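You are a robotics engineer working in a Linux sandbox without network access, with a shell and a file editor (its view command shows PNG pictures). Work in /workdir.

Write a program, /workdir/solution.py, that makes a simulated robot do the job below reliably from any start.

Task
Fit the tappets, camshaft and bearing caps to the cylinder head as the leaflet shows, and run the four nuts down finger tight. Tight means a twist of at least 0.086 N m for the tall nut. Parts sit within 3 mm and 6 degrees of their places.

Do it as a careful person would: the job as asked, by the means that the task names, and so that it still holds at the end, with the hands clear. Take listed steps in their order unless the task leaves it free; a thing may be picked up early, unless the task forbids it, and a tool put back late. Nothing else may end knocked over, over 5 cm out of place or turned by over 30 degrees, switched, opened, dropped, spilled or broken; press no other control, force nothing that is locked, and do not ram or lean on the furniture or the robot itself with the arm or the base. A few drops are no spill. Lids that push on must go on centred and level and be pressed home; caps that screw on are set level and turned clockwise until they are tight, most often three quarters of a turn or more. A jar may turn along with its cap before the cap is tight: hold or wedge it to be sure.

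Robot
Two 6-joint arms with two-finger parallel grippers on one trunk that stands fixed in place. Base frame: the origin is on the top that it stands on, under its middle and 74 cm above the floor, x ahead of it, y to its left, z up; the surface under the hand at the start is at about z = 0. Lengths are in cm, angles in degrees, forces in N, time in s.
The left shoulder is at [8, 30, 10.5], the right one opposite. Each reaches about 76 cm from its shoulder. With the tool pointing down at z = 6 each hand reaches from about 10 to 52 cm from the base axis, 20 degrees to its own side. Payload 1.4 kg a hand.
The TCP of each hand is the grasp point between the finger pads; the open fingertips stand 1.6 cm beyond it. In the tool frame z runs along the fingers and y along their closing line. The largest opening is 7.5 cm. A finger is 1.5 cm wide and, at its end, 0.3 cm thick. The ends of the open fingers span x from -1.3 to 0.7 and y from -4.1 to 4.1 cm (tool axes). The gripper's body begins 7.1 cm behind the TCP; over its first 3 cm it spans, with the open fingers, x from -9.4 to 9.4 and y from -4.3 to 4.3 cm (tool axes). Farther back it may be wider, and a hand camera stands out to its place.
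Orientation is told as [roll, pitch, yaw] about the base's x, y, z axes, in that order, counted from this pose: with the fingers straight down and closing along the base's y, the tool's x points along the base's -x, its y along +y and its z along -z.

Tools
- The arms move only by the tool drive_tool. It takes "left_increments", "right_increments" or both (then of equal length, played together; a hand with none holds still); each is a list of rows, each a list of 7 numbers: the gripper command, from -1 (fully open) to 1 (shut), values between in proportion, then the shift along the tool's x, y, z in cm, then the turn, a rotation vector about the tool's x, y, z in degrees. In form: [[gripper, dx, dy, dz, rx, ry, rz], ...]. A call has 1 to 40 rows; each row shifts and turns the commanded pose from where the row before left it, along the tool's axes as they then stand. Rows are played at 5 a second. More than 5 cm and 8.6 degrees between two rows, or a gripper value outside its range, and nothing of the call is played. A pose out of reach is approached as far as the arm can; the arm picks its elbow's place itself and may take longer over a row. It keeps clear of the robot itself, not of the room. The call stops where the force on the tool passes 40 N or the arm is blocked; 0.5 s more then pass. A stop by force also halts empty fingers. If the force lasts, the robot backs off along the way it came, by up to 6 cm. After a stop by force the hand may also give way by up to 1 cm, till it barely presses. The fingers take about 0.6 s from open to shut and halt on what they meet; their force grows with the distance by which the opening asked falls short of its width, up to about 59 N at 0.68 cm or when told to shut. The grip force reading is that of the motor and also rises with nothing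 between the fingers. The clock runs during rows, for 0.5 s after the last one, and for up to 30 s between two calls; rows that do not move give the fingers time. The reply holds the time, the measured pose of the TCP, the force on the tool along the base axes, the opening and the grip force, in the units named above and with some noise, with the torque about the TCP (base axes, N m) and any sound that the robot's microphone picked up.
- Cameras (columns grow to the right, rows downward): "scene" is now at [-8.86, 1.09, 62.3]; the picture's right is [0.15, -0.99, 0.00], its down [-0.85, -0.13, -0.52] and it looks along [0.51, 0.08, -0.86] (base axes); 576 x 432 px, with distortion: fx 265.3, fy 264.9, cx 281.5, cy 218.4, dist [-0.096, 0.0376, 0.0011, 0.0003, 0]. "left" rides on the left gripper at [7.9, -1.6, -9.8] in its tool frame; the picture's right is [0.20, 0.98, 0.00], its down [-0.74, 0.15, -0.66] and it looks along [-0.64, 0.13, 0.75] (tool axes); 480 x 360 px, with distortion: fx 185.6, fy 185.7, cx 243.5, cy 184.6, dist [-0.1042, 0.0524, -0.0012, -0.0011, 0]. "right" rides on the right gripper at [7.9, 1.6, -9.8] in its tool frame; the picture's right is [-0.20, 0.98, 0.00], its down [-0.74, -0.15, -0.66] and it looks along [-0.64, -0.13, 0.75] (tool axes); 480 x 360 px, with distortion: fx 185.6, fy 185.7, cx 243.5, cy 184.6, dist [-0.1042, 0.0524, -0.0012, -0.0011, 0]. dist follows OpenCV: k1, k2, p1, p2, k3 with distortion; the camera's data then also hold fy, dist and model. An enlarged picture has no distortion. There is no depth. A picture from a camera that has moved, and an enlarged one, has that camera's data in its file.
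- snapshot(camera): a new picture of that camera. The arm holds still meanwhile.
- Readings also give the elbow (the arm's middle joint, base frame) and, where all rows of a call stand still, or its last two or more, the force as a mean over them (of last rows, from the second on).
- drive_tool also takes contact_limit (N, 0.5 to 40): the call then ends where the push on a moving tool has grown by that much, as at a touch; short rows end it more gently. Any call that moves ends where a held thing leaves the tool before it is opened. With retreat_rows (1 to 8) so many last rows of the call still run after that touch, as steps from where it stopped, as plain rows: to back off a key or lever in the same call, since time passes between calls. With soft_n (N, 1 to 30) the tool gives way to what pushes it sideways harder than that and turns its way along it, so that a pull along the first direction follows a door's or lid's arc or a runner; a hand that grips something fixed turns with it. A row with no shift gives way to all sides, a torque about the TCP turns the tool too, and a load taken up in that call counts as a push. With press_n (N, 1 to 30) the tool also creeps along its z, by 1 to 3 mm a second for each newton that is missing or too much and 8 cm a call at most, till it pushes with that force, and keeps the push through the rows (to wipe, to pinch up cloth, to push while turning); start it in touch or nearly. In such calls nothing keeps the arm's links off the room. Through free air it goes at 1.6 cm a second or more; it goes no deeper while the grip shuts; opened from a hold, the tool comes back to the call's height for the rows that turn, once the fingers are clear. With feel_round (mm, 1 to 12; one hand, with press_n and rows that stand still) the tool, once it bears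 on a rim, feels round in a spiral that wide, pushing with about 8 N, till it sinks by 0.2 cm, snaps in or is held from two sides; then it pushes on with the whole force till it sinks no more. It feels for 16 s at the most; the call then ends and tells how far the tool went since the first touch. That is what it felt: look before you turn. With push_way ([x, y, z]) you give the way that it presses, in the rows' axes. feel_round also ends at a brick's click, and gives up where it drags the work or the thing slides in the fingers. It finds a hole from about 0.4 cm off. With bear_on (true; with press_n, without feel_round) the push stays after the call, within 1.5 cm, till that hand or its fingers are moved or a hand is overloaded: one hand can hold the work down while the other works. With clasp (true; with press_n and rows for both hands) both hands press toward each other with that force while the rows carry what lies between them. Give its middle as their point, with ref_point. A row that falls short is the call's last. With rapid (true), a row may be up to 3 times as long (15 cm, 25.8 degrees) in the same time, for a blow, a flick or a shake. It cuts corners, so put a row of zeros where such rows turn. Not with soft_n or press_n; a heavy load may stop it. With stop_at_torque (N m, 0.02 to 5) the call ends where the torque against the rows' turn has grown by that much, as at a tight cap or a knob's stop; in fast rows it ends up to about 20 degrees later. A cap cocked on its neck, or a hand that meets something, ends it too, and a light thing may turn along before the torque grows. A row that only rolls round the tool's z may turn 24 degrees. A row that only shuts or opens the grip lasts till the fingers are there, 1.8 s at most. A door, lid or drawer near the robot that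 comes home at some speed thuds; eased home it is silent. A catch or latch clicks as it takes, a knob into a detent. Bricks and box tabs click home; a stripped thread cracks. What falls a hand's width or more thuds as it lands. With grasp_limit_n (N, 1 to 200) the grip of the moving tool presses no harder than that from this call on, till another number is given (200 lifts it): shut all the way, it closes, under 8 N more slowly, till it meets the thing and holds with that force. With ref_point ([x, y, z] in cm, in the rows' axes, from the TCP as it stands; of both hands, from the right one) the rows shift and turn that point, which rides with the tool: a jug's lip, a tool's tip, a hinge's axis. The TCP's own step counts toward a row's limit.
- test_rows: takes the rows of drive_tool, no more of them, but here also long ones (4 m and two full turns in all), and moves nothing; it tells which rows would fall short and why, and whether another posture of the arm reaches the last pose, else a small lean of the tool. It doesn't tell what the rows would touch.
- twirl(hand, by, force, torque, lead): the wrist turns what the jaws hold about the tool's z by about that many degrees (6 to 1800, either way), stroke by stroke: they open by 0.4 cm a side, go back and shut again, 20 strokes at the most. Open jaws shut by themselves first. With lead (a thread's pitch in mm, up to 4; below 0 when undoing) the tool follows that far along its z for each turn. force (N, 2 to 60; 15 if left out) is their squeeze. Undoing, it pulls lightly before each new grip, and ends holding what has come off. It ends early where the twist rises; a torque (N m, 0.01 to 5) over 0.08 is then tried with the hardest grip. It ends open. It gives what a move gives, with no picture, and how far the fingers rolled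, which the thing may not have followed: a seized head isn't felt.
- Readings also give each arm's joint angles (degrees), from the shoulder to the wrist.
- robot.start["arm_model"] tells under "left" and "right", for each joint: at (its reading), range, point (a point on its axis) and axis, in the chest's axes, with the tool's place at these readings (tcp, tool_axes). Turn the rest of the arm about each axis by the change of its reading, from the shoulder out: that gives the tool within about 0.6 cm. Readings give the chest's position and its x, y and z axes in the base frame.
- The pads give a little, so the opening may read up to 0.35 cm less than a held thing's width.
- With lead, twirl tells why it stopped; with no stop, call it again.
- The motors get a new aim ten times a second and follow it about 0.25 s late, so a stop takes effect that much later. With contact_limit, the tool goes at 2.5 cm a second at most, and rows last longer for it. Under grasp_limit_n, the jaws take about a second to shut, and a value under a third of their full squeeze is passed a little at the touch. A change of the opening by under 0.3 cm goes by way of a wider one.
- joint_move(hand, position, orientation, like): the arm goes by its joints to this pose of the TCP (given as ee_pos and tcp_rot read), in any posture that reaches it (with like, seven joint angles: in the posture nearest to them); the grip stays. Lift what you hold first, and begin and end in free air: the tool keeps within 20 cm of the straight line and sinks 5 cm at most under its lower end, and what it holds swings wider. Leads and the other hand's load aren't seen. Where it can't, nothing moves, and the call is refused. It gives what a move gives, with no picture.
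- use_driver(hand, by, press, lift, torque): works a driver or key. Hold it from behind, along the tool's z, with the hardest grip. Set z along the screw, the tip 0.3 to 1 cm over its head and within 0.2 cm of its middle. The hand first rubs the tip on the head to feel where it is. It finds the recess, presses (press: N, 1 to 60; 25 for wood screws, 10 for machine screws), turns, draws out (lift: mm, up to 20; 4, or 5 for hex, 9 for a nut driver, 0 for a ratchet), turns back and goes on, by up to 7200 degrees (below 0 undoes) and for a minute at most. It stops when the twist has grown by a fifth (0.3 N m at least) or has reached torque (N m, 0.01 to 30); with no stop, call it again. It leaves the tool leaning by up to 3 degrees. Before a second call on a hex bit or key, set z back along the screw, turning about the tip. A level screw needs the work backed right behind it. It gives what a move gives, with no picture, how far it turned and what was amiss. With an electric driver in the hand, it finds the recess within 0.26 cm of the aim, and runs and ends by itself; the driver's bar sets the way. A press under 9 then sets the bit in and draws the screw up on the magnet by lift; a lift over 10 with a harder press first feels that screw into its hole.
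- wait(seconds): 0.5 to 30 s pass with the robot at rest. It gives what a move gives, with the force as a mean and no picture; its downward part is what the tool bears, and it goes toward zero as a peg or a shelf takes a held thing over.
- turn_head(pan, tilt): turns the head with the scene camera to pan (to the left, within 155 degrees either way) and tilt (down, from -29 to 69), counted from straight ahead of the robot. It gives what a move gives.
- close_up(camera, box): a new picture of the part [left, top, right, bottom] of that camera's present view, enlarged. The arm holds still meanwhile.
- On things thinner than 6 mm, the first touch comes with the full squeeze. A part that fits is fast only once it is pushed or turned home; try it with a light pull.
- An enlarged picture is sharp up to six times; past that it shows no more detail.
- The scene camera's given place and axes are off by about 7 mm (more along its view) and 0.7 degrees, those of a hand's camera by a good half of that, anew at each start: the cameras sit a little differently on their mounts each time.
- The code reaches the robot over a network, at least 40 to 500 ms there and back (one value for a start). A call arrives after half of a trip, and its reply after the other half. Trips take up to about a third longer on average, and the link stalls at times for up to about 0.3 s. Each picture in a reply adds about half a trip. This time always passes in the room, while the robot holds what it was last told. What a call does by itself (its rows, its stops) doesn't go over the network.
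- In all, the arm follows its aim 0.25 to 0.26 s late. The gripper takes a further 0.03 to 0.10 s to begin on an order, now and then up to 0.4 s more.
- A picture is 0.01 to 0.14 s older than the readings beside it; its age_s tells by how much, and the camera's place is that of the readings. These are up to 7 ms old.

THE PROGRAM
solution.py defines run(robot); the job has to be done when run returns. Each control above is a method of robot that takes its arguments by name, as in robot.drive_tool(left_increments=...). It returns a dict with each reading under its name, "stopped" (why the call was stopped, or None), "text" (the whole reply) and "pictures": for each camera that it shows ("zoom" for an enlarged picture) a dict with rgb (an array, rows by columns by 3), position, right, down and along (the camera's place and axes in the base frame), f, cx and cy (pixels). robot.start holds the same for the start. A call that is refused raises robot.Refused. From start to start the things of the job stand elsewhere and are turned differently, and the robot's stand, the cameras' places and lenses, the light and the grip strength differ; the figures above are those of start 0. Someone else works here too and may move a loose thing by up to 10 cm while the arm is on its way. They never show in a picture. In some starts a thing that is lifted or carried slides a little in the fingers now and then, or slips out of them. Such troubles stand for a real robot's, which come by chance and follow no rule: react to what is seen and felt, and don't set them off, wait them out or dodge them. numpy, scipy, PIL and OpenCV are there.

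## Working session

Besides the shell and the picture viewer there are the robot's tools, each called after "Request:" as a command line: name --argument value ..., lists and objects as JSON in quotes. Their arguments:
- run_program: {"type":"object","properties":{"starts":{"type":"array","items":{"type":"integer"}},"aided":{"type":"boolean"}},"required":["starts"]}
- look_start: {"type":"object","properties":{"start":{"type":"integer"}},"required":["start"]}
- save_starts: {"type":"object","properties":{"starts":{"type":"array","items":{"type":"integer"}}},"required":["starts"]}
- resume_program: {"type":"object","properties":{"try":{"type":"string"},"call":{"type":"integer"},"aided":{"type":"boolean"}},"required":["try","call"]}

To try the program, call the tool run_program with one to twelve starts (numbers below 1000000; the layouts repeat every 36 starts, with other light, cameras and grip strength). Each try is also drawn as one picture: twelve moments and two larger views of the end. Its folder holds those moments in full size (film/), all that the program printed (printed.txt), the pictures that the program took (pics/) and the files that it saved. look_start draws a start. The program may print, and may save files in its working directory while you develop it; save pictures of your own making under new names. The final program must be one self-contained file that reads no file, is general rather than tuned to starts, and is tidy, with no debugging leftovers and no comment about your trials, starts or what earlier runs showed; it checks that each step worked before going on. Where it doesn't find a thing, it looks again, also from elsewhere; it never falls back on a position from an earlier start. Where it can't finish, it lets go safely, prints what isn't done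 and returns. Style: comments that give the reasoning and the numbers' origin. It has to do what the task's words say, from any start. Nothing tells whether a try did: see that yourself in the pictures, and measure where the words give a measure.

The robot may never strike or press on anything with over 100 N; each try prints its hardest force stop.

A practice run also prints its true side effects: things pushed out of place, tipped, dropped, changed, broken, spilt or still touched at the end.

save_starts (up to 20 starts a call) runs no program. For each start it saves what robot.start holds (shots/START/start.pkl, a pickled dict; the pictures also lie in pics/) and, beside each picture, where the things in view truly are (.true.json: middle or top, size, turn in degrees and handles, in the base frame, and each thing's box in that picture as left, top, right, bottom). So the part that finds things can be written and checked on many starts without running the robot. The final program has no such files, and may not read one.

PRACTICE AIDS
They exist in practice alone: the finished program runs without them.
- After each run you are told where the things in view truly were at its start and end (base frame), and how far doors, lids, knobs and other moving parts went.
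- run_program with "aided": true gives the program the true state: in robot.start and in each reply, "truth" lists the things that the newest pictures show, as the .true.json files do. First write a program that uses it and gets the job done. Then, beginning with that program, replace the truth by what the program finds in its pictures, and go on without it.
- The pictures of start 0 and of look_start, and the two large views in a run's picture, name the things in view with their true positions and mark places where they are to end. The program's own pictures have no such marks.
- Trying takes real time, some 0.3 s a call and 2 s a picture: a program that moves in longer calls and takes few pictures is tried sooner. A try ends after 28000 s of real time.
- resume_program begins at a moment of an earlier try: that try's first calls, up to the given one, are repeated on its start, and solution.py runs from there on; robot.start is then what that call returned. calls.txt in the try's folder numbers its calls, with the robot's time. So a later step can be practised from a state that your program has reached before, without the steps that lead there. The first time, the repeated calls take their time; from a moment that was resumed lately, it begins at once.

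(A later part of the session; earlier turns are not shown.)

```bash
cd /workdir && cat src/m_run.py src/l_seek.py
```

```text
# ---------------------------------------------------------------- the job

class Job(Seeker):
    """The leaflet's steps in their order, each tried anew after a setback."""

    def __init__(self, robot):
        super().__init__(robot)
        # A tappet's foot enters at the rim, the camshaft's journals at the saddles' edges, a cap at the studs' tips.
        self.places = [Place(f"the {model.name} at {y} cm", model, (0, y, DECK), RIM - DECK, 0.45)
                       for model, ys in ((self.large, (-2.4, 2.4)), (self.small, (-9.6, 9.6))) for y in ys]
        self.places.append(Place("the camshaft", self.camshaft, (0, 0, 10.0), 1.5))
        self.places += [Place(f"the cap at {y} cm", self.cap, (0, y, TOWER_TOP), STUD_TOP - TOWER_TOP) for y in (-TOWER_Y, TOWER_Y)]
        self.places += [Place(f"the nut at {x}, {y} cm", self.nut, (x, y, NUT_SET), STUD_TOP - NUT_SET)
                        for x in (-STUD_X, STUD_X) for y in (-TOWER_Y, TOWER_Y)]
        self.calibrated = []

    def open_places(self):
        return [place for place in self.places if not any(part.place is place for part in self.parts)]

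    def loose_nuts(self):
        return [part for part in self.parts if part.model is self.nut and part.place and not part.tight]

    def get_ready(self):
        for arm in self.arms.values():
            self.park(arm)
        if self.calibration is None:
            self.find_head()
        if self.leaflet is None:
            self.find_room()
        for arm in self.arms.values():
            if arm not in self.calibrated:
                self.calibrate(arm)
                self.calibrated.append(arm)
                self.park(arm)

    def fit_next(self):
        """One move toward the leaflet's first open step: the cheapest pairing of its parts and places."""
        for arm in self.arms.values():
            self.park(arm)
        self.calibration.solve()
        if self.before is None or not self.setbacks:
            self.before = self.head_view()
        model = self.open_places()[0].model
        places = [place for place in self.open_places() if place.model is model]
        parts = [part for part in self.parts if part.model is model and not part.place]
        if not parts:
            raise Trouble(f"a {model.name} is not to be found")
        for part in parts:
            if not self.upright(part):
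                move, outcome = self.plan_righting(part)
                if move is None:
                    raise self.lose(part, f"no hand can stand the {model.name} up")
                self.bring(part, move, None, outcome)
                return
        goals = [up(self.head @ place.seat, place.drop) for place in places]
        moves = [[self.plan(part, model.grips, [goal]) for goal in goals] for part in parts]
        costs = np.array([[move.cost if move else 3 * MOVE + 3 for move in row] for row in moves])
        i, j = min(zip(*linear_sum_assignment(costs)), key=lambda pair: costs[pair])
        move = moves[i][j] if costs[i, j] < 2 * MOVE + 2 else self.plan_with_stops(parts[i], goals[j])
        if move is None:
            raise self.lose(parts[i], f"no hand can bring the {model.name}")
        self.bring(parts[i], move, None if move.goal is None else places[j])

    def recover(self):
        """Get the hands empty and clear of everything."""
        for arm in self.arms.values():
            part = next((part for part in self.parts if part.arm is arm), None)
            if part:
                arm.grip(0, 3)
            if part and arm.opening < 1.0:
                self.lose(part)
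                part = None
            if np.abs(arm.q - parked(arm)).max() < 3:
                continue
            if not part and arm.asked < 1:
                arm.grip(arm.opening + NARROW, 3)
            if arm.gaps(arm.q, self.obstacles(arm), load=arm.load) < 2:
                rises = [h for h in (RISE, 3, 2, 1) if arm.chain.room(arm.posture(up(arm.tool(), h))) > 0.5]
                arm.straight(up(arm.tool(), max(rises, default=0)))
            arm.settle(arm.tool(), 0.2, 2)
            try:
                if part:
                    self.set_down(arm, part)
            except Trouble:
                if part.arm and part in self.parts and self.setbacks > 4:
                    self.lay_down(arm, part)
                raise

    def step(self):
        if len(self.calibrated) < 2:
            self.get_ready()
        if self.unknown or (self.missing() and self.setbacks):
            self.survey()
            for model in self.missing():
                if model in self.lost or self.setbacks > 1:
                    self.search_fallen(model, self.open_places())
            self.search_hidden()
            self.unknown = []
            self.surveyed()  # dev
        if not self.loose_nuts():
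            self.fit_next()
        elif self.loose_nuts()[0].snug:
            self.tighten(self.loose_nuts()[0])
        else:
            self.run_down(self.loose_nuts()[0])

    def work(self):
        upset, done = False, 0
        while (self.open_places() or self.loose_nuts()) and self.setbacks < 8:
            try:
                if upset:
                    self.recover()
                upset = False
                self.step()
            except (Trouble, self.robot.Refused) as trouble:
                print(f"Setback: {trouble}.")
                self.troubled()  # dev
                upset, self.setbacks = True, self.setbacks + 1
            progress = sum(bool(part.place) + part.tight for part in self.parts)
            if progress > done:
                done, self.setbacks, self.doubted = progress, 0, []

    def finish(self):
        for _ in range(3):
            try:
                if self.setbacks:
                    self.recover()
                for arm in self.arms.values():
                    self.park(arm)
                break
            except (Trouble, self.robot.Refused) as trouble:
                print(f"The hands could not be drawn back: {trouble}.")
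                self.setbacks += 1
        undone = [place.name + " is not fitted" for place in self.open_places()]
        undone += [nut.place.name + " is not tight" for nut in self.loose_nuts()]
        print("Not done: " + "; ".join(undone) + "." if undone else "All parts are fitted and the four nuts are tight.")


def run(robot):
    job = Job(robot)
    job.work()
    job.finish()


# ---------------------------------------------------------------- parts that have fallen onto something

# Along the camshaft, bright steel and black shaft take turns at these places.
STRIPES = np.array([-9.6, -8.1, -6, -3.9, -2.4, 0, 2.4, 3.7, 6, 8.3, 9.6, 11.4])


class Seeker(Fitter):
    """Finds a lost part that does not lie level on the bare mat: by what has changed, and then from two sides."""

    def __init__(self, robot):
        super().__init__(robot)
        self.before = None  # head and rest from the pole, before the present part was taken up

    def head_view(self, margin=1.0):
        return self.eyes["scene"].zoom(corners_of(moved(self.head_model.bulk + rest_solids(), self.head)), margin)

    def supports(self):
        return self.fixtures() + [s for part in self.parts for s in part.solids()]

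    def changes(self):
        """The patches on and round the head that look different now, and that no known part explains."""
        view, before = self.head_view(), self.before
        pixels = before.pixel(view.ray(grid_of(view)) @ view.read[:3, :3].T @ before.read[:3, :3])
        ratio = np.log((view.soft(1.0) + 20) / (before.colours(pixels, 1.0) + 20))
        changed = (np.abs(ratio - np.median(ratio, (0, 1))).max(-1) > 0.12) & before.inside(pixels)
        green = greenness(view)
        changed &= green < np.percentile(green, 95) - 0.15  # neither the mat that a part has bared, nor shadows on it
        changed &= ~silhouette(view, [s for part in self.parts if not part.place for s in part.solids()], 0.3)
        changed = cv2.morphologyEx(changed.astype(np.uint8), cv2.MORPH_CLOSE, np.ones((9, 9)))
        return patches_of(view, cv2.morphologyEx(changed, cv2.MORPH_OPEN, np.ones((3, 3))), self.supports())

    def candidates(self, model, rounds, reach, patch=None, view=None):
        """The best merit that rounds of guesses reach in a close-up from the pole, that view, and the likeliest poses."""
        view = view or self.eyes["scene"].zoom(apply(rounds[0][0], corners_of(model.solids)), reach + 1.5)
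        found = []
        for guesses in rounds:
            fit = self.fit_part(view, plain(model), guesses, reach, self.screens(view),
                                lambda T: prior_at(T, (1 + reach, 1 + reach, 2.5), 15, model.middle), 5)
            overlap = 1.0
            if patch:
                shape = silhouette(patch.view, moved(model.solids, view.pose @ fit.T))
                overlap = (shape & patch.mask).sum() / max(min(shape.sum(), patch.mask.sum()), 1)
            found.append((fit.merit * min(1.0, overlap / 0.6), view.pose @ fit.T))
            self.shown(view, plain(model), fit, self.screens(view), f"fallen rank merit {found[-1][0]:.2f} overlap {overlap:.2f}")  # dev
        found.sort(key=lambda entry: -entry[0])
        return found[0][0], view, [T for merit, T in found if merit > max(0.45, 0.8 * found[0][0])]

    def candidates_in(self, patch, model):
        """A small part: first as it would lie on something level, then at random; a long one lies along the patch."""
        yaw = patch.yaw if min(model.length, patch.length) > 5 else None
        rounds = [[T[:3, :3] for T in self.lies_at(model, rank, (0, 0, 0), yaw)] for rank in range(len(model.lies))]
        for _ in range(4):
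            if yaw is None:
                rounds.append(Rotation.random(60, self.rng).as_matrix())
            else:
                way = self.rng.normal(yaw, 6, 30) + self.rng.choice([0, 180], 30)
                rounds.append(spin(2, way) @ spin(1, self.rng.normal(0, 18, 30)) @ spin(0, self.rng.uniform(0, 360, 30)))
        rounds = [[pose(patch.middle, R) @ pose(-model.middle) for R in turns] for turns in rounds]
        return self.candidates(model, rounds, 1 + min(abs(model.length - patch.length), 12) / 2, patch)

    def resting_camshafts(self):
        """The camshaft's origins and directions (head's axes) all round the head, each as low as its weight gets."""
        step, model = REST[0, 3] / 20, self.camshaft  # so the grid has a line in the saddles and one in the rest
        grid = np.stack(np.meshgrid(*[np.arange(-70, 71) * step] * 2, indexing="ij"), -1)
        ground = np.zeros(grid.shape[:2])
        for solid in moved(self.supports(), inv(self.head)):
            if solid.corners[:, 2].max() < STUD_TOP + 1:
                under = solid.distance(np.dstack([grid, ground * 0 + solid.middle[2]])) < 0
                ground[under] = np.maximum(ground[under], solid.corners[:, 2].max())
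        ball = model.journal ** 2 - (grid[69:72, 69:72] ** 2).sum(-1)
        ground = grey_dilation(ground, structure=np.sqrt(ball)).astype(np.float32)
        spots, along, slopes = grid[45:108, 36:105].reshape(-1, 2), np.linspace(model.tail, 13, 25), np.arange(-10, 11) / 20
        found = []
        for way in yaws(3)[:, :2, 1]:
            i, j = np.rint((spots[:, None] + np.outer(along, way)) / step + 70).astype(int).transpose(2, 0, 1)
            least = ground[i, j] + (model.sprocket - model.journal) * (along == 13)
            heights = np.array([(least - slope * (along - model.weight_at[1])).max(1) for slope in slopes])
            slope = slopes[heights.argmin(0)]
            found.append(np.c_[spots, heights.min(0) - slope * model.weight_at[1], unit(np.c_[spots * 0 + way, slope])])
        return np.hsplit(np.concatenate(found), 2)

    def striped_candidates(self, view):
        """The camshaft: from the resting poses in which its black and bright stretches show best."""
        origins, ways = self.resting_camshafts()
        T = inv(view.pose) @ self.head
        pixels = view.pixel(apply(T, origins + Z / 2)[:, None] + (ways @ T[:3, :3].T)[:, None] * STRIPES[:, None])
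        u, v = np.clip(np.rint(pixels).astype(int), 0, view.size - 1).transpose(2, 0, 1)
        green, light = greenness(view), np.log(view.soft(0.8).mean(-1) + 12)
        bare = green > np.percentile(green, 90) - 0.15
        contrast = np.diff(light[v, u]) * (-1) ** np.arange(1, len(STRIPES))
        merit = np.clip(contrast, -0.3, 0.7).sum(1) - 0.7 * bare[v, u].sum(1)
        guesses = []
        for _ in range(36):
            best = merit.argmax()
            across = unit(np.cross(ways[best], Z))
            guesses.append(self.head @ pose(origins[best], np.c_[across, ways[best], np.cross(across, ways[best])]))
            merit[(np.linalg.norm(origins - origins[best], axis=1) < 1.2) & (ways @ ways[best] > 0.99)] = -np.inf
        return self.candidates(self.camshaft, np.split(np.array(guesses), 12), 0.7, view=view)

    def confirm(self, model, far, candidates):
        """The pole's view tells distance poorly. A hand looks across its line of sight, wherever on that the part
        would be borne by something, and what it finds has to hold in both views. Gives that arm and the part."""
        ray = unit(apply(candidates[0], model.middle) - far.pose[:3, 3])
        shifts = np.outer(np.linspace(-1, 1, 13), np.clip(25 / model.length, 1.5, 6) * ray)
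        balls, rounds = balls_of(model, 0.8)[:, :3], []
        for T in candidates:
            gaps = clearance(apply(T, balls) + shifts[:, None], 0.0, self.supports())
            borne = shifts[(gaps > -1.5) & (gaps < 0.7)]  # a bore is 1.3 cm deep
            rounds += [[pose(shift) @ T for shift in borne]] if len(borne) else []
        guesses = sum(rounds, [])
        along = np.linspace(-6, 6, 5)[:, None] * Y * (model is self.camshaft)
        screens = moved(self.head_model.solids + rest_solids(), self.head) + [s for part in self.parts for s in part.solids()]
        for _ in range(2 if guesses else 0):
            points = np.concatenate([apply(T, model.middle + along) for T in guesses])
            self.unknown = ANY_PART + [s for T in guesses for s in moved(model.solids, T)]
            arm = self.go_and_see(points, screens, lambda rays: np.linalg.norm(np.cross(rays, ray), axis=1) / (rays ** 2).sum(1), (4, 16))
            if arm is None:
                break
            head = self.head_near(arm, inv(self.head) @ guesses[0])
            view = self.eyes[arm.side].zoom(points, min(model.length / 2, 4) + 1, 0.6)
            view.pose = self.head @ inv(head) @ view.pose
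            found = []
            for some in rounds:
                fit = self.fit_part(view, plain(model), some, 0.8, self.screens(view),
                                    lambda T: prior_at(inv(far.pose) @ view.pose @ T, (0.3, 0.3, 1.5), 8, model.middle), 6)
                again = self.fit_part(far, plain(model), [view.pose @ fit.T], 0.4, self.screens(far), prior_of(0.3, 2))
                found.append((min(fit.merit, again.merit + 0.1), view.pose @ fit.T))
                self.shown(view, plain(model), fit, self.screens(view), "confirm %.2f" % again.merit, candidates[0])  # dev
            merit, T = max(found, key=lambda entry: entry[0])
            if merit > 0.58:
                if model is self.nut and T[2, 2] < 0:  # a nut is the same either way up
                    T = T @ pose(model.height * Z, about(Y, 180))
                self.parts.append(Part(model, T, askew=True))
                self.note("confirmed", self.parts[-1].middle, angle_between(T[:3, 2], Z), truth=self.parts[-1])  # dev
                return arm, self.parts[-1]
            self.park(arm)
        return None, None

    def search_fallen(self, model, places):
        """A part may also have fallen into one of the open places, and is then left there if it sits right."""
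        if model is self.camshaft:
            found = [self.striped_candidates(self.head_view(9.0))]
        else:
            patches = self.changes()[:3] + self.patches(self.eyes["scene"].snapshot())[:3]
            self.note("patches", *[(patch.middle, round(patch.area, 1), round(patch.length, 1)) for patch in patches])  # dev
            found = [self.candidates_in(patch, model) for patch in patches]
        found += [self.candidates(model, [[part.pose]], 0.5) for part in self.doubted if part.model is model]
        for _, view, candidates in sorted(found, key=lambda entry: -entry[0])[:3]:
            arm, part = self.confirm(model, view, candidates) if candidates else (None, None)
            self.unknown = ANY_PART
            if part:
                for place in places:
                    if place.model is model and np.linalg.norm(apply(self.head @ place.seat, model.middle) - part.middle) < 0.5:
                        self.check_seat(arm, part, place)
                self.park(arm)
                return
```

```bash
cd /workdir && cat src/g_cell.py src/h_find.py
```

```text
# ---------------------------------------------------------------- the work cell: what stands where

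SIDES = {"left": 1, "right": -1}
# The camera's pole with its foot, and the plates that the arms stand on.
STAND = [drum((0, 0, 0), (0, 0, 5), 5.3, 12), drum((0, 0, 0), (-8, 0, 36), 2.6, 8)]
STAND += [box((1.5, 9.1), (y - 10.2, y + 10.2), (0, 0.8)) for y in (-30, 30)]
# Until the parts are found, any spot of the mat may hold one, the camshaft's sprocket being the tallest.
ANY_PART = [box((-20, 80), (-80, 80), (0, 5.5))]


def on_plane(view, pixels, z):
    """Where the rays through the pixels meet the level z, and which of them go down at all."""
    rays = view.ray(pixels) @ view.pose[:3, :3].T
    down = rays[..., 2] < -0.05
    return view.pose[:3, 3] + rays * ((z - view.pose[2, 3]) / np.minimum(rays[..., 2], -0.05))[..., None], down


def grid_of(view):
    return np.stack(np.meshgrid(np.arange(view.size[0]), np.arange(view.size[1])), -1)


def head_in(view, model):
    """The head in a view from the pole, found by the two red ends of its plate."""
    r, g, b = np.log(view.soft(0.6) + 12).transpose(2, 0, 1)
    red = cv2.dilate(((r - g > 0.35) & (g - b < 0.3)).astype(np.uint8), np.ones((2, 2)))
    ends = [(x, y, 0.6) for x in np.arange(-5.5, 6) for y in (-14.3, -13.3, 15.9, 16.9)]
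    beside = [(x, y, 0.6) for x in np.arange(-5.5, 6) for y in (-18, -6, 8, 20.5)]
    places = np.array([(x, y, 0) for x in np.arange(5, 55.0) for y in np.arange(-35, 36.0)])
    ranked = []
    for yaw in range(0, 180, 5):
        pixels = view.pixel(apply(inv(view.pose), places[:, None] + np.r_[ends, beside] @ about(Z, yaw).T))
        u, v = np.clip(np.rint(pixels).astype(int), 0, view.size - 1).transpose(2, 0, 1)
        hits = red[v, u].reshape(len(places), 2, -1, 4).mean(2)
        # Each end counts by its root, so that two half hidden ends beat one patch of something red.
        score = np.sqrt(hits[:, 0, :2].mean(1)) + np.sqrt(hits[:, 0, 2:].mean(1)) - 2 * hits[:, 1].mean(1)
        ranked.append((score.max(), yaw, places[score.argmax()]))
    guesses = [inv(view.pose) @ pose(place, about(Z, yaw)) @ T for _, yaw, place in sorted(ranked, key=lambda r: -r[0])[:5]
               for T in (np.eye(4), flat_pose(0, 2.5, 0, 180))]
    return search(view, model, guesses, prior_of((3, 3, 1), (1, 1, 6)), 4.0, tries=6)


def levelled(T):
    """The nearest pose that stands upright on the mat."""
    return flat_pose(T[0, 3], T[1, 3], 0, yaw_of(T[:3, 0]))


def tool_poses(arm, points, lean, side, roll):
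    """Tool poses at the points: the tip leans outward and sideways, and the tool is rolled about itself."""
    bearing = np.degrees(np.arctan2(*(points - arm.chain.base)[:, 1::-1].T))
    return poses(points, spin(2, bearing) @ spin(1, -lean) @ TOOL_DOWN @ spin(0, side) @ spin(2, roll))


def parked(arm, bearing=20.0):
    """The arm folded up over its own corner, turned outward by the bearing."""
    return np.array([SIDES[arm.side] * bearing, -25, 115, 65, 90, 0])


class Part:
    """A loose part: lying at `rests`, or held by `arm` at `held` in the tool's axes."""

    def __init__(self, model, rests, sure=0.0, askew=False):
        self.model, self.rests = model, rests
        self.sure = sure  # by how much its fits so far, added up, have beaten those of it turned over
        self.handled = False
        self.arm = self.held = None
        self.place = None  # its place on the head, once it is fitted there
        self.askew = askew  # it has fallen onto something and may lean any way
        self.threaded = self.snug = self.tight = False  # of a nut: it has run down some, met the cap, and been checked

    @property
    def pose(self):
        return self.arm.tool() @ self.held if self.arm else self.rests

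    @property
    def middle(self):
        return apply(self.pose, self.model.middle)

    def solids(self):
        return moved(self.model.solids, self.pose)


class Cell:
    """The robot and everything it knows of the table."""

    def __init__(self, robot):
        self.robot = robot
        self.arms = {side: Arm(robot, side) for side in SIDES}
        self.eyes = {side: Eye(robot, side, arm) for side, arm in self.arms.items()}
        self.eyes["scene"] = Eye(robot, "scene")
        self.head_model, self.leaflet_model = Head(), Leaflet()
        self.calibration = self.leaflet = self.mat = None
        self.parts = []
        self.unknown = ANY_PART
        self.rng = np.random.default_rng(1)

    @property
    def head(self):
        return self.calibration.head

    def fixtures(self):
        solids = list(STAND)
        if self.calibration:
            solids += moved(self.head_model.bulk + rest_solids(), self.head)
        if self.leaflet is not None:
            solids += moved(self.leaflet_model.solids, self.leaflet)
        if self.mat is not None:  # a wall stands along the mat's far edge
            far = min(apply(inv(self.head), self.mat.corners)[:, 0].max(), 47.0) - 1
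            solids.append(box((far, far + 10), (-120, 120), (0, 120)).moved(self.head))
        return solids

    def other(self, arm):
        return next(other for other in self.arms.values() if other is not arm)

    def obstacles(self, arm, but=None, others=None):
        """All that is in an arm's way; `others` is a posture that the other arm will have by then."""
        loose = [s for part in self.parts if part is not but and not part.arm for s in part.solids()]
        return self.fixtures() + loose + self.unknown + self.other(arm).solids(others)

    def park(self, arm, bearing=20.0):
        goal = parked(arm, bearing)
        if np.abs(arm.q - goal).max() > 3:
            arm.travel(goal, self.obstacles(arm), 2.5)

    def aim_scene(self, pan, tilt=60.0):
        self.robot.turn_head(pan=float(pan), tilt=float(tilt))
        return self.eyes["scene"].snapshot()

    def find_head(self):
        eye = self.eyes["scene"]
        for pan in (0, 30, -30, 60, -60):
            view = self.aim_scene(pan)
            fit = head_in(view, self.head_model)
            if fit.score < 0.55:
                continue
            rough = view.pose @ fit.T
            view = eye.zoom(apply(rough, self.head_model.plate.corners), 5.0)
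            guesses = [inv(view.pose) @ rough @ T for T in (np.eye(4), flat_pose(0, 2.5, 0, 180))]
            fit = search(view, self.head_model, guesses, prior_of(2, 2), 2.0)
            if fit.score > 0.6:
                self.calibration = Calibration(self.eyes, levelled(view.pose @ fit.T))
                self.calibration.add(view, fit)
                self.calibration.solve()
                return
        raise Trouble("the cylinder head is not to be seen")

    def sight_fingers(self, arm):
        """Pin the hand camera's place against the open fingers."""
        model = Fingers(arm.opening)
        tips = [(x, s * model.half, z) for s in (-1, 1) for x, z in ((0.6, 1.5), (-2.7, -1), (0.6, -4))]
        view = self.eyes[arm.side].zoom(apply(arm.tool(), tips), 1.5)
        T = inv(arm.mount)
        reach = 1.2 * view.f / np.linalg.norm(T[:3, 3])
        starts = [swung(view, T, shift) for _, shift in best_shifts(view, model, T, reach, count=2)]
        fit = max((fit_edges(view, model, start, prior_of(0.4, 0.4), 12, (), T) for start in starts + [T]),
                  key=lambda fit: fit.score)
        if fit.score > 0.6:
            self.calibration.add(view, fit, of_head=False)
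        return fit

    def screens(self, view, but=None):
        """What may hide a thing from a view, in its camera's axes."""
        solids = [s for part in self.parts if part is not but for s in part.solids()]
        solids += moved(rest_solids() + self.head_model.solids * (but is not self.head_model), self.head)
        return moved(solids, inv(view.pose)) + view.fingers

    def sight_head(self, arm, near=None, unsure=False):
        """Fit the head in a hand's camera, note the sighting, and give the head's pose as this arm has it."""
        eye = self.eyes[arm.side]
        if near is None:
            view = eye.zoom(apply(self.head, self.head_model.edges(10 * Z).arrays()[0]), 1.0, 0.7 if unsure else 0.5)
        else:
            view = eye.zoom(near, 7.0, 0.5)
        T, screens = inv(view.pose) @ self.head, self.screens(view, self.head_model)
        middle = apply(inv(T), view.ray(view.size / 2) * np.linalg.norm(apply(T, 7 * Z)) * 0.9)
        if unsure:  # the roll joint has the largest error
            guesses = [inv(arm.mount) @ pose(R=about(Z, roll)) @ arm.mount @ T for roll in (0, -3, 3, -6, 6)]
            fit = search(view, self.head_model, guesses, prior_of(2, 4), 4.0, screens, point=middle)
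        else:
            # Fitted parts may hide most of it; the calibration then has to make up for what does not show.
            point = middle if near is None else apply(inv(self.head), near)
            prior = prior_of(0.7, 1.5) if near is None else prior_at(T, 0.15, 0.5, point)
            fit = search(view, self.head_model, [T], prior, 1.0 if near is None else 0.5, screens, 2, point)
        self.shown(view, self.head_model, fit, screens)  # dev
        if fit.score < 0.6 or fit.count < (100 if near is None else 20):
            return None
        self.calibration.add(view, fit)
        return view.pose @ fit.T

    def calibrate(self, arm, count=6):
        """Look at the head from postures that differ as much as they can, at first from well away."""
        self.sight_fingers(arm)
        n, rng, eye = 1500, self.rng, self.eyes[arm.side]
        points = apply(self.head, rng.uniform((-18, -22, 4), (8, 22, 22), (n, 3)))
        q = arm.posture(tool_poses(arm, points, rng.uniform(-5, 40, n), rng.normal(0, 10, n), rng.uniform(-100, 100, n)))
        q = q[arm.chain.room(q) > 3]
        marks = apply(self.head, [(x, y, 8) for x in (-4, 4) for y in (-11, -6, 0, 6, 13)])
        cameras = arm.tool(q) @ arm.mount
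        facing = np.array([np.mean(np.abs(eye.pixels(marks, C)[0] / eye.size - (0.5, 0.35)).max(1) < 0.27) for C in cameras])
        q = q[(facing > 0.55) & (cameras[:, 2, 3] > 17)]
        done = []
        for _ in range(2 * count):
            solids = self.obstacles(arm)
            margin = 2.9 if len(done) < 2 else 2.0
            unlike = np.min([np.linalg.norm((q - p) / [20, 15, 20, 15, 10, 50], axis=1) for p in done], axis=0) \
                if done else arm.tool(q)[:, 2, 3]
            unlike[arm.gaps(q, solids) < margin] = -1
            if len(done) == count or unlike.max() < 0:
                break
            goal, q = q[unlike.argmax()], np.delete(q, unlike.argmax(), 0)
            if arm.route(goal, solids, margin) is None:
                continue
            arm.travel(goal, solids, margin)
            if self.sight_head(arm, unsure=len(done) < 4) is not None:
                done.append(goal)
                self.calibration.solve()
        if len(done) < 3:
            raise Trouble(f"the {arm.side} camera does not make out the head")


# ---------------------------------------------------------------- finding the loose parts

def greenness(view, sigma=0.8):
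    """Log of green over red: about 0.45 on the mat and 0 on metal, whatever the light."""
    soft = view.soft(sigma)
    return np.log((soft[..., 1] + 12) / (soft[..., 0] + 12))


def silhouette(view, solids, grow=0.0):
    """The pixels that solids (base axes) cover, each grown by so many cm."""
    mask = np.zeros(view.size[::-1], np.uint8)
    for solid in solids:
        q = apply(inv(view.pose), solid.corners)
        front, back = q[q[:, 2] >= 2], q[q[:, 2] < 2]
        if len(front):
            cuts = front[:, None] + (back - front[:, None]) * ((2 - front[:, 2:]) / (back[:, 2] - front[:, 2:]))[..., None]
            q = np.r_[front, cuts.reshape(-1, 3)]
            pixels = view.pixel(q[:, None] + ring_points((0, 0, 0), grow, 6)).reshape(-1, 2)
            cv2.fillConvexPoly(mask, cv2.convexHull(np.rint(pixels).astype(np.int32)), 1)
    return mask > 0


def mat_in(view):
    """The mat as a thin solid: the hull of the picture's large green areas."""
    green = greenness(view, 1.5)
    green = (green > np.percentile(green, 90) - 0.17).astype(np.uint8)
    _, labels, stats, _ = cv2.connectedComponentsWithStats(cv2.erode(green, np.ones((3, 3))))
    ground, down = on_plane(view, grid_of(view), 0.0)
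    points = ground[down & (labels > 0) & (stats[labels, cv2.CC_STAT_AREA] > 300)][:, :2]
    outline = cv2.approxPolyDP(cv2.convexHull(points.astype(np.float32)), 1.0, True)[:, 0]
    return Solid([(x, y, z) for x, y in outline for z in (-50, 50)])


def leaflet_in(view, model, head, screens):
    """The card stands behind the head and faces the same way, give or take."""
    guesses = [inv(view.pose) @ head @ flat_pose(x, y, 0, yaw) for x in (27, 34) for y in (-6, 6) for yaw in (-10, 0, 10)]
    return search(view, model, guesses, prior_of((6, 6, 0.5), (0.7, 0.7, 6)), 8.0, screens, 8, 13 * Z)


def lying(model, lie, yaw, spot):
    """A model in one of its ways to lie, turned by the yaw, with its middle over the spot."""
    T = flat_pose(0, 0, 0, yaw) @ lie
    return pose((np.asarray(spot) - apply(T, model.middle)) * [1, 1, 0]) @ T


class Patch:
    """A connected part of a picture that shows something unknown, lying on the mat or on one of the solids."""

    def __init__(self, view, mask, solids=()):
        self.view, self.mask, pixels = view, mask, np.argwhere(mask)[:, ::-1]
        level, some = 1.2, pixels[::1 + len(pixels) // 60]  # the middle of a part is about 1.2 cm over its support
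        if solids:
            levels = np.arange(15, level, -0.5)
            near = clearance(np.array([on_plane(view, some, z)[0] for z in levels])[..., None, :], 0.0, solids) < level
            level = max(levels[np.maximum.accumulate(near).mean(1) > 0.4], default=level)
        self.points = on_plane(view, pixels, level)[0]
        self.middle = self.points.mean(0)
        self.area = len(pixels) * (np.linalg.norm(self.middle - view.pose[:3, 3]) / view.f) ** 2
        way = np.linalg.eigh(np.cov((self.points - self.middle)[:, :2].T) + 1e-6 * np.eye(2))[1][:, 1]
        self.yaw, self.length = yaw_of(way), np.ptp(self.points[:, :2] @ way)
        colours = np.log(view.soft(0.7)[mask] + 12)
        self.brass = np.mean(colours[:, 0] - colours[:, 2] > 0.45)


def patches_of(view, mask, solids=()):
    """The patches of a mask that are no mere specks, the largest first."""
    count, labels, stats, _ = cv2.connectedComponentsWithStats(mask.astype(np.uint8))
    found = [Patch(view, labels == i, solids) for i in range(1, count) if stats[i, cv2.CC_STAT_AREA] > 5]
    return sorted((patch for patch in found if patch.area > 0.6), key=lambda patch: -patch.area)


class Finder(Cell):
    """Looks for the loose parts."""

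    def __init__(self, robot):
        super().__init__(robot)
        self.large, self.small = Tappet("large tappet", 1.45), Tappet("small tappet", 1.2)
        self.camshaft, self.cap, self.nut = Camshaft(), Cap(), Nut()
        self.wanted = {self.large: 2, self.small: 2, self.camshaft: 1, self.cap: 2, self.nut: 4}
        self.lost = set()  # the kinds of part that have been dropped, and so may lie in any way
        self.doubted = []  # parts that were not as the pole had seen them
        self.unseen = None

    def missing(self):
        return [model for model, count in self.wanted.items() if sum(p.model is model for p in self.parts) < count]

    def on_head(self, T):
        x, y, z = apply(inv(self.head), T[:3, 3])
        return abs(x) < 7 and -14 < y < 17 and z > 4

    def known(self, view):
        """All that a view should show, apart from the camera's own housing."""
        solids = self.fixtures() + [s for part in self.parts for s in part.solids()]
        return solids + [s for arm in self.arms.values() for s in arm.solids() if s.distance(view.pose[:3, 3]) > 1]

    def find_room(self):
        """The mat with the wall behind it, and the leaflet."""
        bearing = yaw_of(apply(self.head, 30 * X))
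        for pan, tilt in ((0, 60), (bearing, 50), (bearing - 20, 45), (bearing + 20, 55)):
            view = self.aim_scene(pan, tilt)
            if self.mat is None:
                self.mat = mat_in(view)
            screens = moved([s for arm in self.arms.values() for s in arm.solids()], inv(view.pose))
            fit = leaflet_in(view, self.leaflet_model, self.head, screens)
            self.shown(view, self.leaflet_model, fit, screens)  # dev
            if fit.score > 0.6 and fit.count > 80:
                self.leaflet = levelled(view.pose @ fit.T)
                return
        raise Trouble("the leaflet is not to be seen")

    def strange(self, view):
        """For each pixel 1 where bare mat should show and does not, -1 where it does, and 0 elsewhere."""
        ground, down = on_plane(view, grid_of(view), 0.0)
        free = down & (self.mat.distance(ground) < -2.5) & ~silhouette(view, self.known(view), 0.6)
        if free.sum() < 100:
            return np.zeros(free.shape, int)
        green, light = greenness(view), view.soft(0.8)[..., 1]
        strange = (green < np.median(green[free]) - 0.15) | (light < 0.3 * np.median(light[free]))
        return np.where(cv2.morphologyEx(strange.astype(np.uint8), cv2.MORPH_CLOSE, np.ones((3, 3))), 1, -1) * free

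    def patches(self, view):
        return patches_of(view, self.strange(view) > 0)

    def fit_part(self, view, model, guesses, reach, screens, prior=None, tries=3, any_roll=True):
        """The best fit from guesses in base axes. Without a prior the part is taken to lie level as guessed."""
        def level(T):
            return prior_at(view.pose @ T, (2, 2, 0.15), (0.5, 0.5, 10), model.middle)

        fit = search(view, model, [inv(view.pose) @ T for T in guesses], level if prior is None else prior,
                     reach, screens, tries, model.middle, isinstance(model, Tappet))
        if isinstance(model, Camshaft) and any_roll and fit.score > 0.3:  # only the lobes show how it is rolled
            rolled = [fit.T @ pose(R=about(Y, roll)) for roll in range(0, 360, 30)]
            fit = best_of(fit_edges(view, model, T, prior_of(0.3, (1, 15, 2)), 5.0, screens) for T in rolled)
            other = fit_edges(view, model, fit.T @ flat_pose(0, 0, 0, 180), prior_of(0.3, (1, 15, 2)), 5.0, screens)
            fit = other if other.merit > fit.merit + 0.03 else fit  # and only the collars which end is which
        return fit

    def admit(self, eye, model, T):
        """Note a part that has been seen from afar, unless this sight from the pole has been of no use before."""
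        middle = apply(T, model.middle)
        if not eye.arm and any(p.model is model and np.linalg.norm(p.middle - middle) < 1.5 for p in self.doubted):
            return False
        self.parts.append(Part(model, T, float(model not in self.lost and T[2, 2] > 0.9)))
        return True

    def lies_at(self, model, rank, spot, yaw=None):
        """Guesses for a part in one of its lies; `yaw` is the direction of its length, if that is known."""
        lie, period = model.lies[rank]
        yaws = range(0, max(period, 1), 15) if yaw is None else \
            [yaw + flip + off for flip in range(0, period, 180) for off in (0, -6, 6, -14, 14)]
        return [lying(model, lie, yaw, spot) for yaw in yaws]

    def identify(self, view, patch):
        """Note the small part that explains the patch, if there is one. It stands upright unless it clearly does not."""
        screens = moved(self.known(view), inv(view.pose))
        models = [m for m in self.missing() if (m is self.nut) == (patch.brass > 0.4) or patch.length > 5]
        best = (0.0, None, None)
        for rank in range(3):
            for model in models:
                likely = rank == 0 or model in self.lost
                if model is self.camshaft or rank >= len(model.lies) or (not likely and best[0] > 0.6):
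                    continue
                guesses = self.lies_at(model, rank, patch.middle, patch.yaw if min(model.length, patch.length) > 5 else None)
                fit = self.fit_part(view, model, guesses, 1.0 + 0.5 * min(abs(model.length - patch.length), 8), screens)
                T = view.pose @ fit.T
                covered = (silhouette(view, moved(model.solids, T), 0.2) & patch.mask).sum() / patch.mask.sum()
                merit = fit.merit * min(1.0, 0.75 + covered / 2) * (covered > 0.1) - 0.1 * (not likely)
                self.shown(view, model, fit, screens, f"rank {rank} merit {merit:.2f} covered {covered:.2f}")  # dev
                if merit > best[0]:
                    best = (merit, model, T)
        return best[0] > 0.55 and self.admit(view.eye, *best[1:])

    def find_camshaft(self, view, patches):
        """Much of it may be hidden: try every way that it could lie through a patch without crossing bare mat."""
        strange = self.strange(view)
        strange[cv2.dilate((strange > 0).astype(np.uint8), np.ones((3, 3))) > 0] = 1
        yaws = np.arange(0, 180, 4.0)
        ways = spin(2, yaws)[:, None, :, 1]
        spots = np.array([patch.middle for patch in patches[:8]])
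        spots += (view.pose[:3, 3] - spots) * 0.8 / (view.pose[2, 3] - 1.2)  # its axis is about 2 cm up
        middles = spots[:, None, None] + ways * np.arange(-12, 12.5)[:, None]
        points = middles[..., None, :] + ways[..., None, :] * np.linspace(-11.5, 11.5, 24)[:, None]
        pixels = np.rint(view.pixel(apply(inv(view.pose), points))).astype(int)
        u, v = np.moveaxis(np.clip(pixels, 0, view.size - 1), -1, 0)
        seen = strange[v, u] * view.inside(pixels)
        merit = (seen > 0).sum(-1) - 2 * (seen < 0).sum(-1) + 4 * np.minimum(clearance(points, 1.1, self.fixtures()), 0)
        for _ in range(2):
            best = np.unravel_index(merit.argmax(), merit.shape)
            if merit[best] < 2:
                return
            spot, yaw = middles[best], yaws[best[1]]
            merit[(np.linalg.norm(middles - spot, axis=-1) < 5) & (np.abs(wrap(yaws - yaw, 180)) < 15)[:, None]] = 0
            if self.check_camshaft(view.eye, self.lies_at(self.camshaft, 0, spot, yaw), 3.0):
                return

    def check_camshaft(self, eye, guesses, reach, prior=None):
        view = eye.zoom(apply(guesses[0], corners_of(self.camshaft.solids)), 1 + reach)
        screens = moved(self.known(view), inv(view.pose))
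        fit = self.fit_part(view, self.camshaft, guesses, reach, screens, prior, 6)
        self.shown(view, self.camshaft, fit, screens)  # dev
        return fit.score > 0.65 and fit.count > 80 and self.admit(eye, self.camshaft, view.pose @ fit.T)

    def scan(self, eye):
        """Take a picture, and a close-up of each patch in it."""
        view = eye.snapshot()
        hidden = silhouette(view, self.known(view), 1.5)
        q = apply(inv(view.pose), self.unseen)
        u, v = np.clip(np.rint(view.pixel(q)).astype(int), 0, view.size - 1).T
        self.unseen = self.unseen[hidden[v, u] | (q[:, 2] < 2) | ~view.inside(view.pixel(q), 10)]
        patches = self.patches(view)
        if self.camshaft in self.missing() and patches and patches[0].length > 11:
            self.find_camshaft(view, patches)
        for patch in self.patches(view)[:20]:
            if self.missing() in ([], [self.camshaft]) or silhouette(view, self.known(view), 0.6)[patch.mask].mean() > 0.8:
                continue
            close = eye.zoom(patch.points, 3.0)
            for _ in range(3):  # parts that lie close together make one patch
                near = [p for p in self.patches(close) if np.linalg.norm(p.middle - patch.middle) < 1.5 + patch.length / 2]
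                if not (near and self.identify(close, near[0])):
                    break
        if self.camshaft in self.missing() and self.patches(view):
            self.find_camshaft(view, self.patches(view))

    def go_and_see(self, points, screens, worth, heights=(10, 26)):
        """Take the camera that can see the points best to them, and give its arm; `worth` rates the rays to them."""
        n, rng, views = 2000, self.rng, []
        for arm in self.arms.values():
            spots = points[rng.integers(len(points), size=n)] + rng.uniform((-12, -12, heights[0]), (8, 12, heights[1]), (n, 3))
            q = arm.posture(tool_poses(arm, spots, rng.uniform(-10, 50, n), rng.normal(0, 12, n), rng.uniform(-110, 110, n)))
            q = np.r_[q[arm.chain.room(q) > 3][:200], [parked(arm)]]
            eye, hiding = self.eyes[arm.side], screens + self.other(arm).solids()
            for posture in q[arm.gaps(q, self.obstacles(arm)) > 2.5]:
                camera = arm.tool(posture) @ arm.mount
                pixels, shown = eye.pixels(points, camera)
                shown &= (np.abs(pixels / eye.size - (0.5, 0.27)) < (0.4, 0.21)).all(1)  # the fingers fill the lower half
                shown[shown] = in_sight(camera[:3, 3], points[shown], hiding)
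                views.append((worth(points[shown] - camera[:3, 3]).sum(), arm, posture))
        for merit, arm, posture in sorted(views, key=lambda view: -view[0])[:5]:
            if merit > 0 and arm.route(posture, self.obstacles(arm), 2.5):
                arm.travel(posture, self.obstacles(arm), 2.5)
                return arm
        return None

    def survey(self):
        """Find the parts on the mat anew, from the pole."""
        for arm in self.arms.values():
            self.park(arm)
        self.parts, self.unknown = [part for part in self.parts if self.on_head(part.pose)], ANY_PART
        cells = np.array([(x, y, 1.0) for x in np.arange(-15, 75, 2.0) for y in np.arange(-70, 71, 2.0)])
        reach = np.min([np.linalg.norm(cells - arm.chain.base, axis=1) for arm in self.arms.values()], axis=0)
        cells = cells[(self.mat.distance(cells) < -3) & (reach > 7) & (reach < 60)]
        self.unseen = cells[clearance(cells[:, None], 0.0, self.fixtures(), -9) > 0.7]
        self.aim_scene(0)
        if self.camshaft in self.missing():
            rest = self.head @ REST
            self.check_camshaft(self.eyes["scene"], [rest, rest @ flat_pose(0, 0, 0, 180)], 1.0, prior_of(0.3, 1))
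        self.scan(self.eyes["scene"])

    def search_hidden(self):
        """Look behind the parked arms, then with the hands wherever the pole can't see."""
        if self.missing():
            for arm in self.arms.values():
                self.park(arm, -15)
            self.scan(self.eyes["scene"])
            for arm in self.arms.values():
                self.park(arm)
        for _ in range(10):
            if not self.missing() or not len(self.unseen):
                break
            screens = [Solid(s.corners, s.planes - (0, 0, 0, 0.7)) for s in self.fixtures()]
            arm = self.go_and_see(self.unseen, screens, lambda rays: np.linalg.norm(rays, axis=1) < 50)
            self.note("viewpoint", arm and arm.side, len(self.unseen), [m.name for m in self.missing()])  # dev
            if arm:
                self.scan(self.eyes[arm.side])
                self.park(arm)
```

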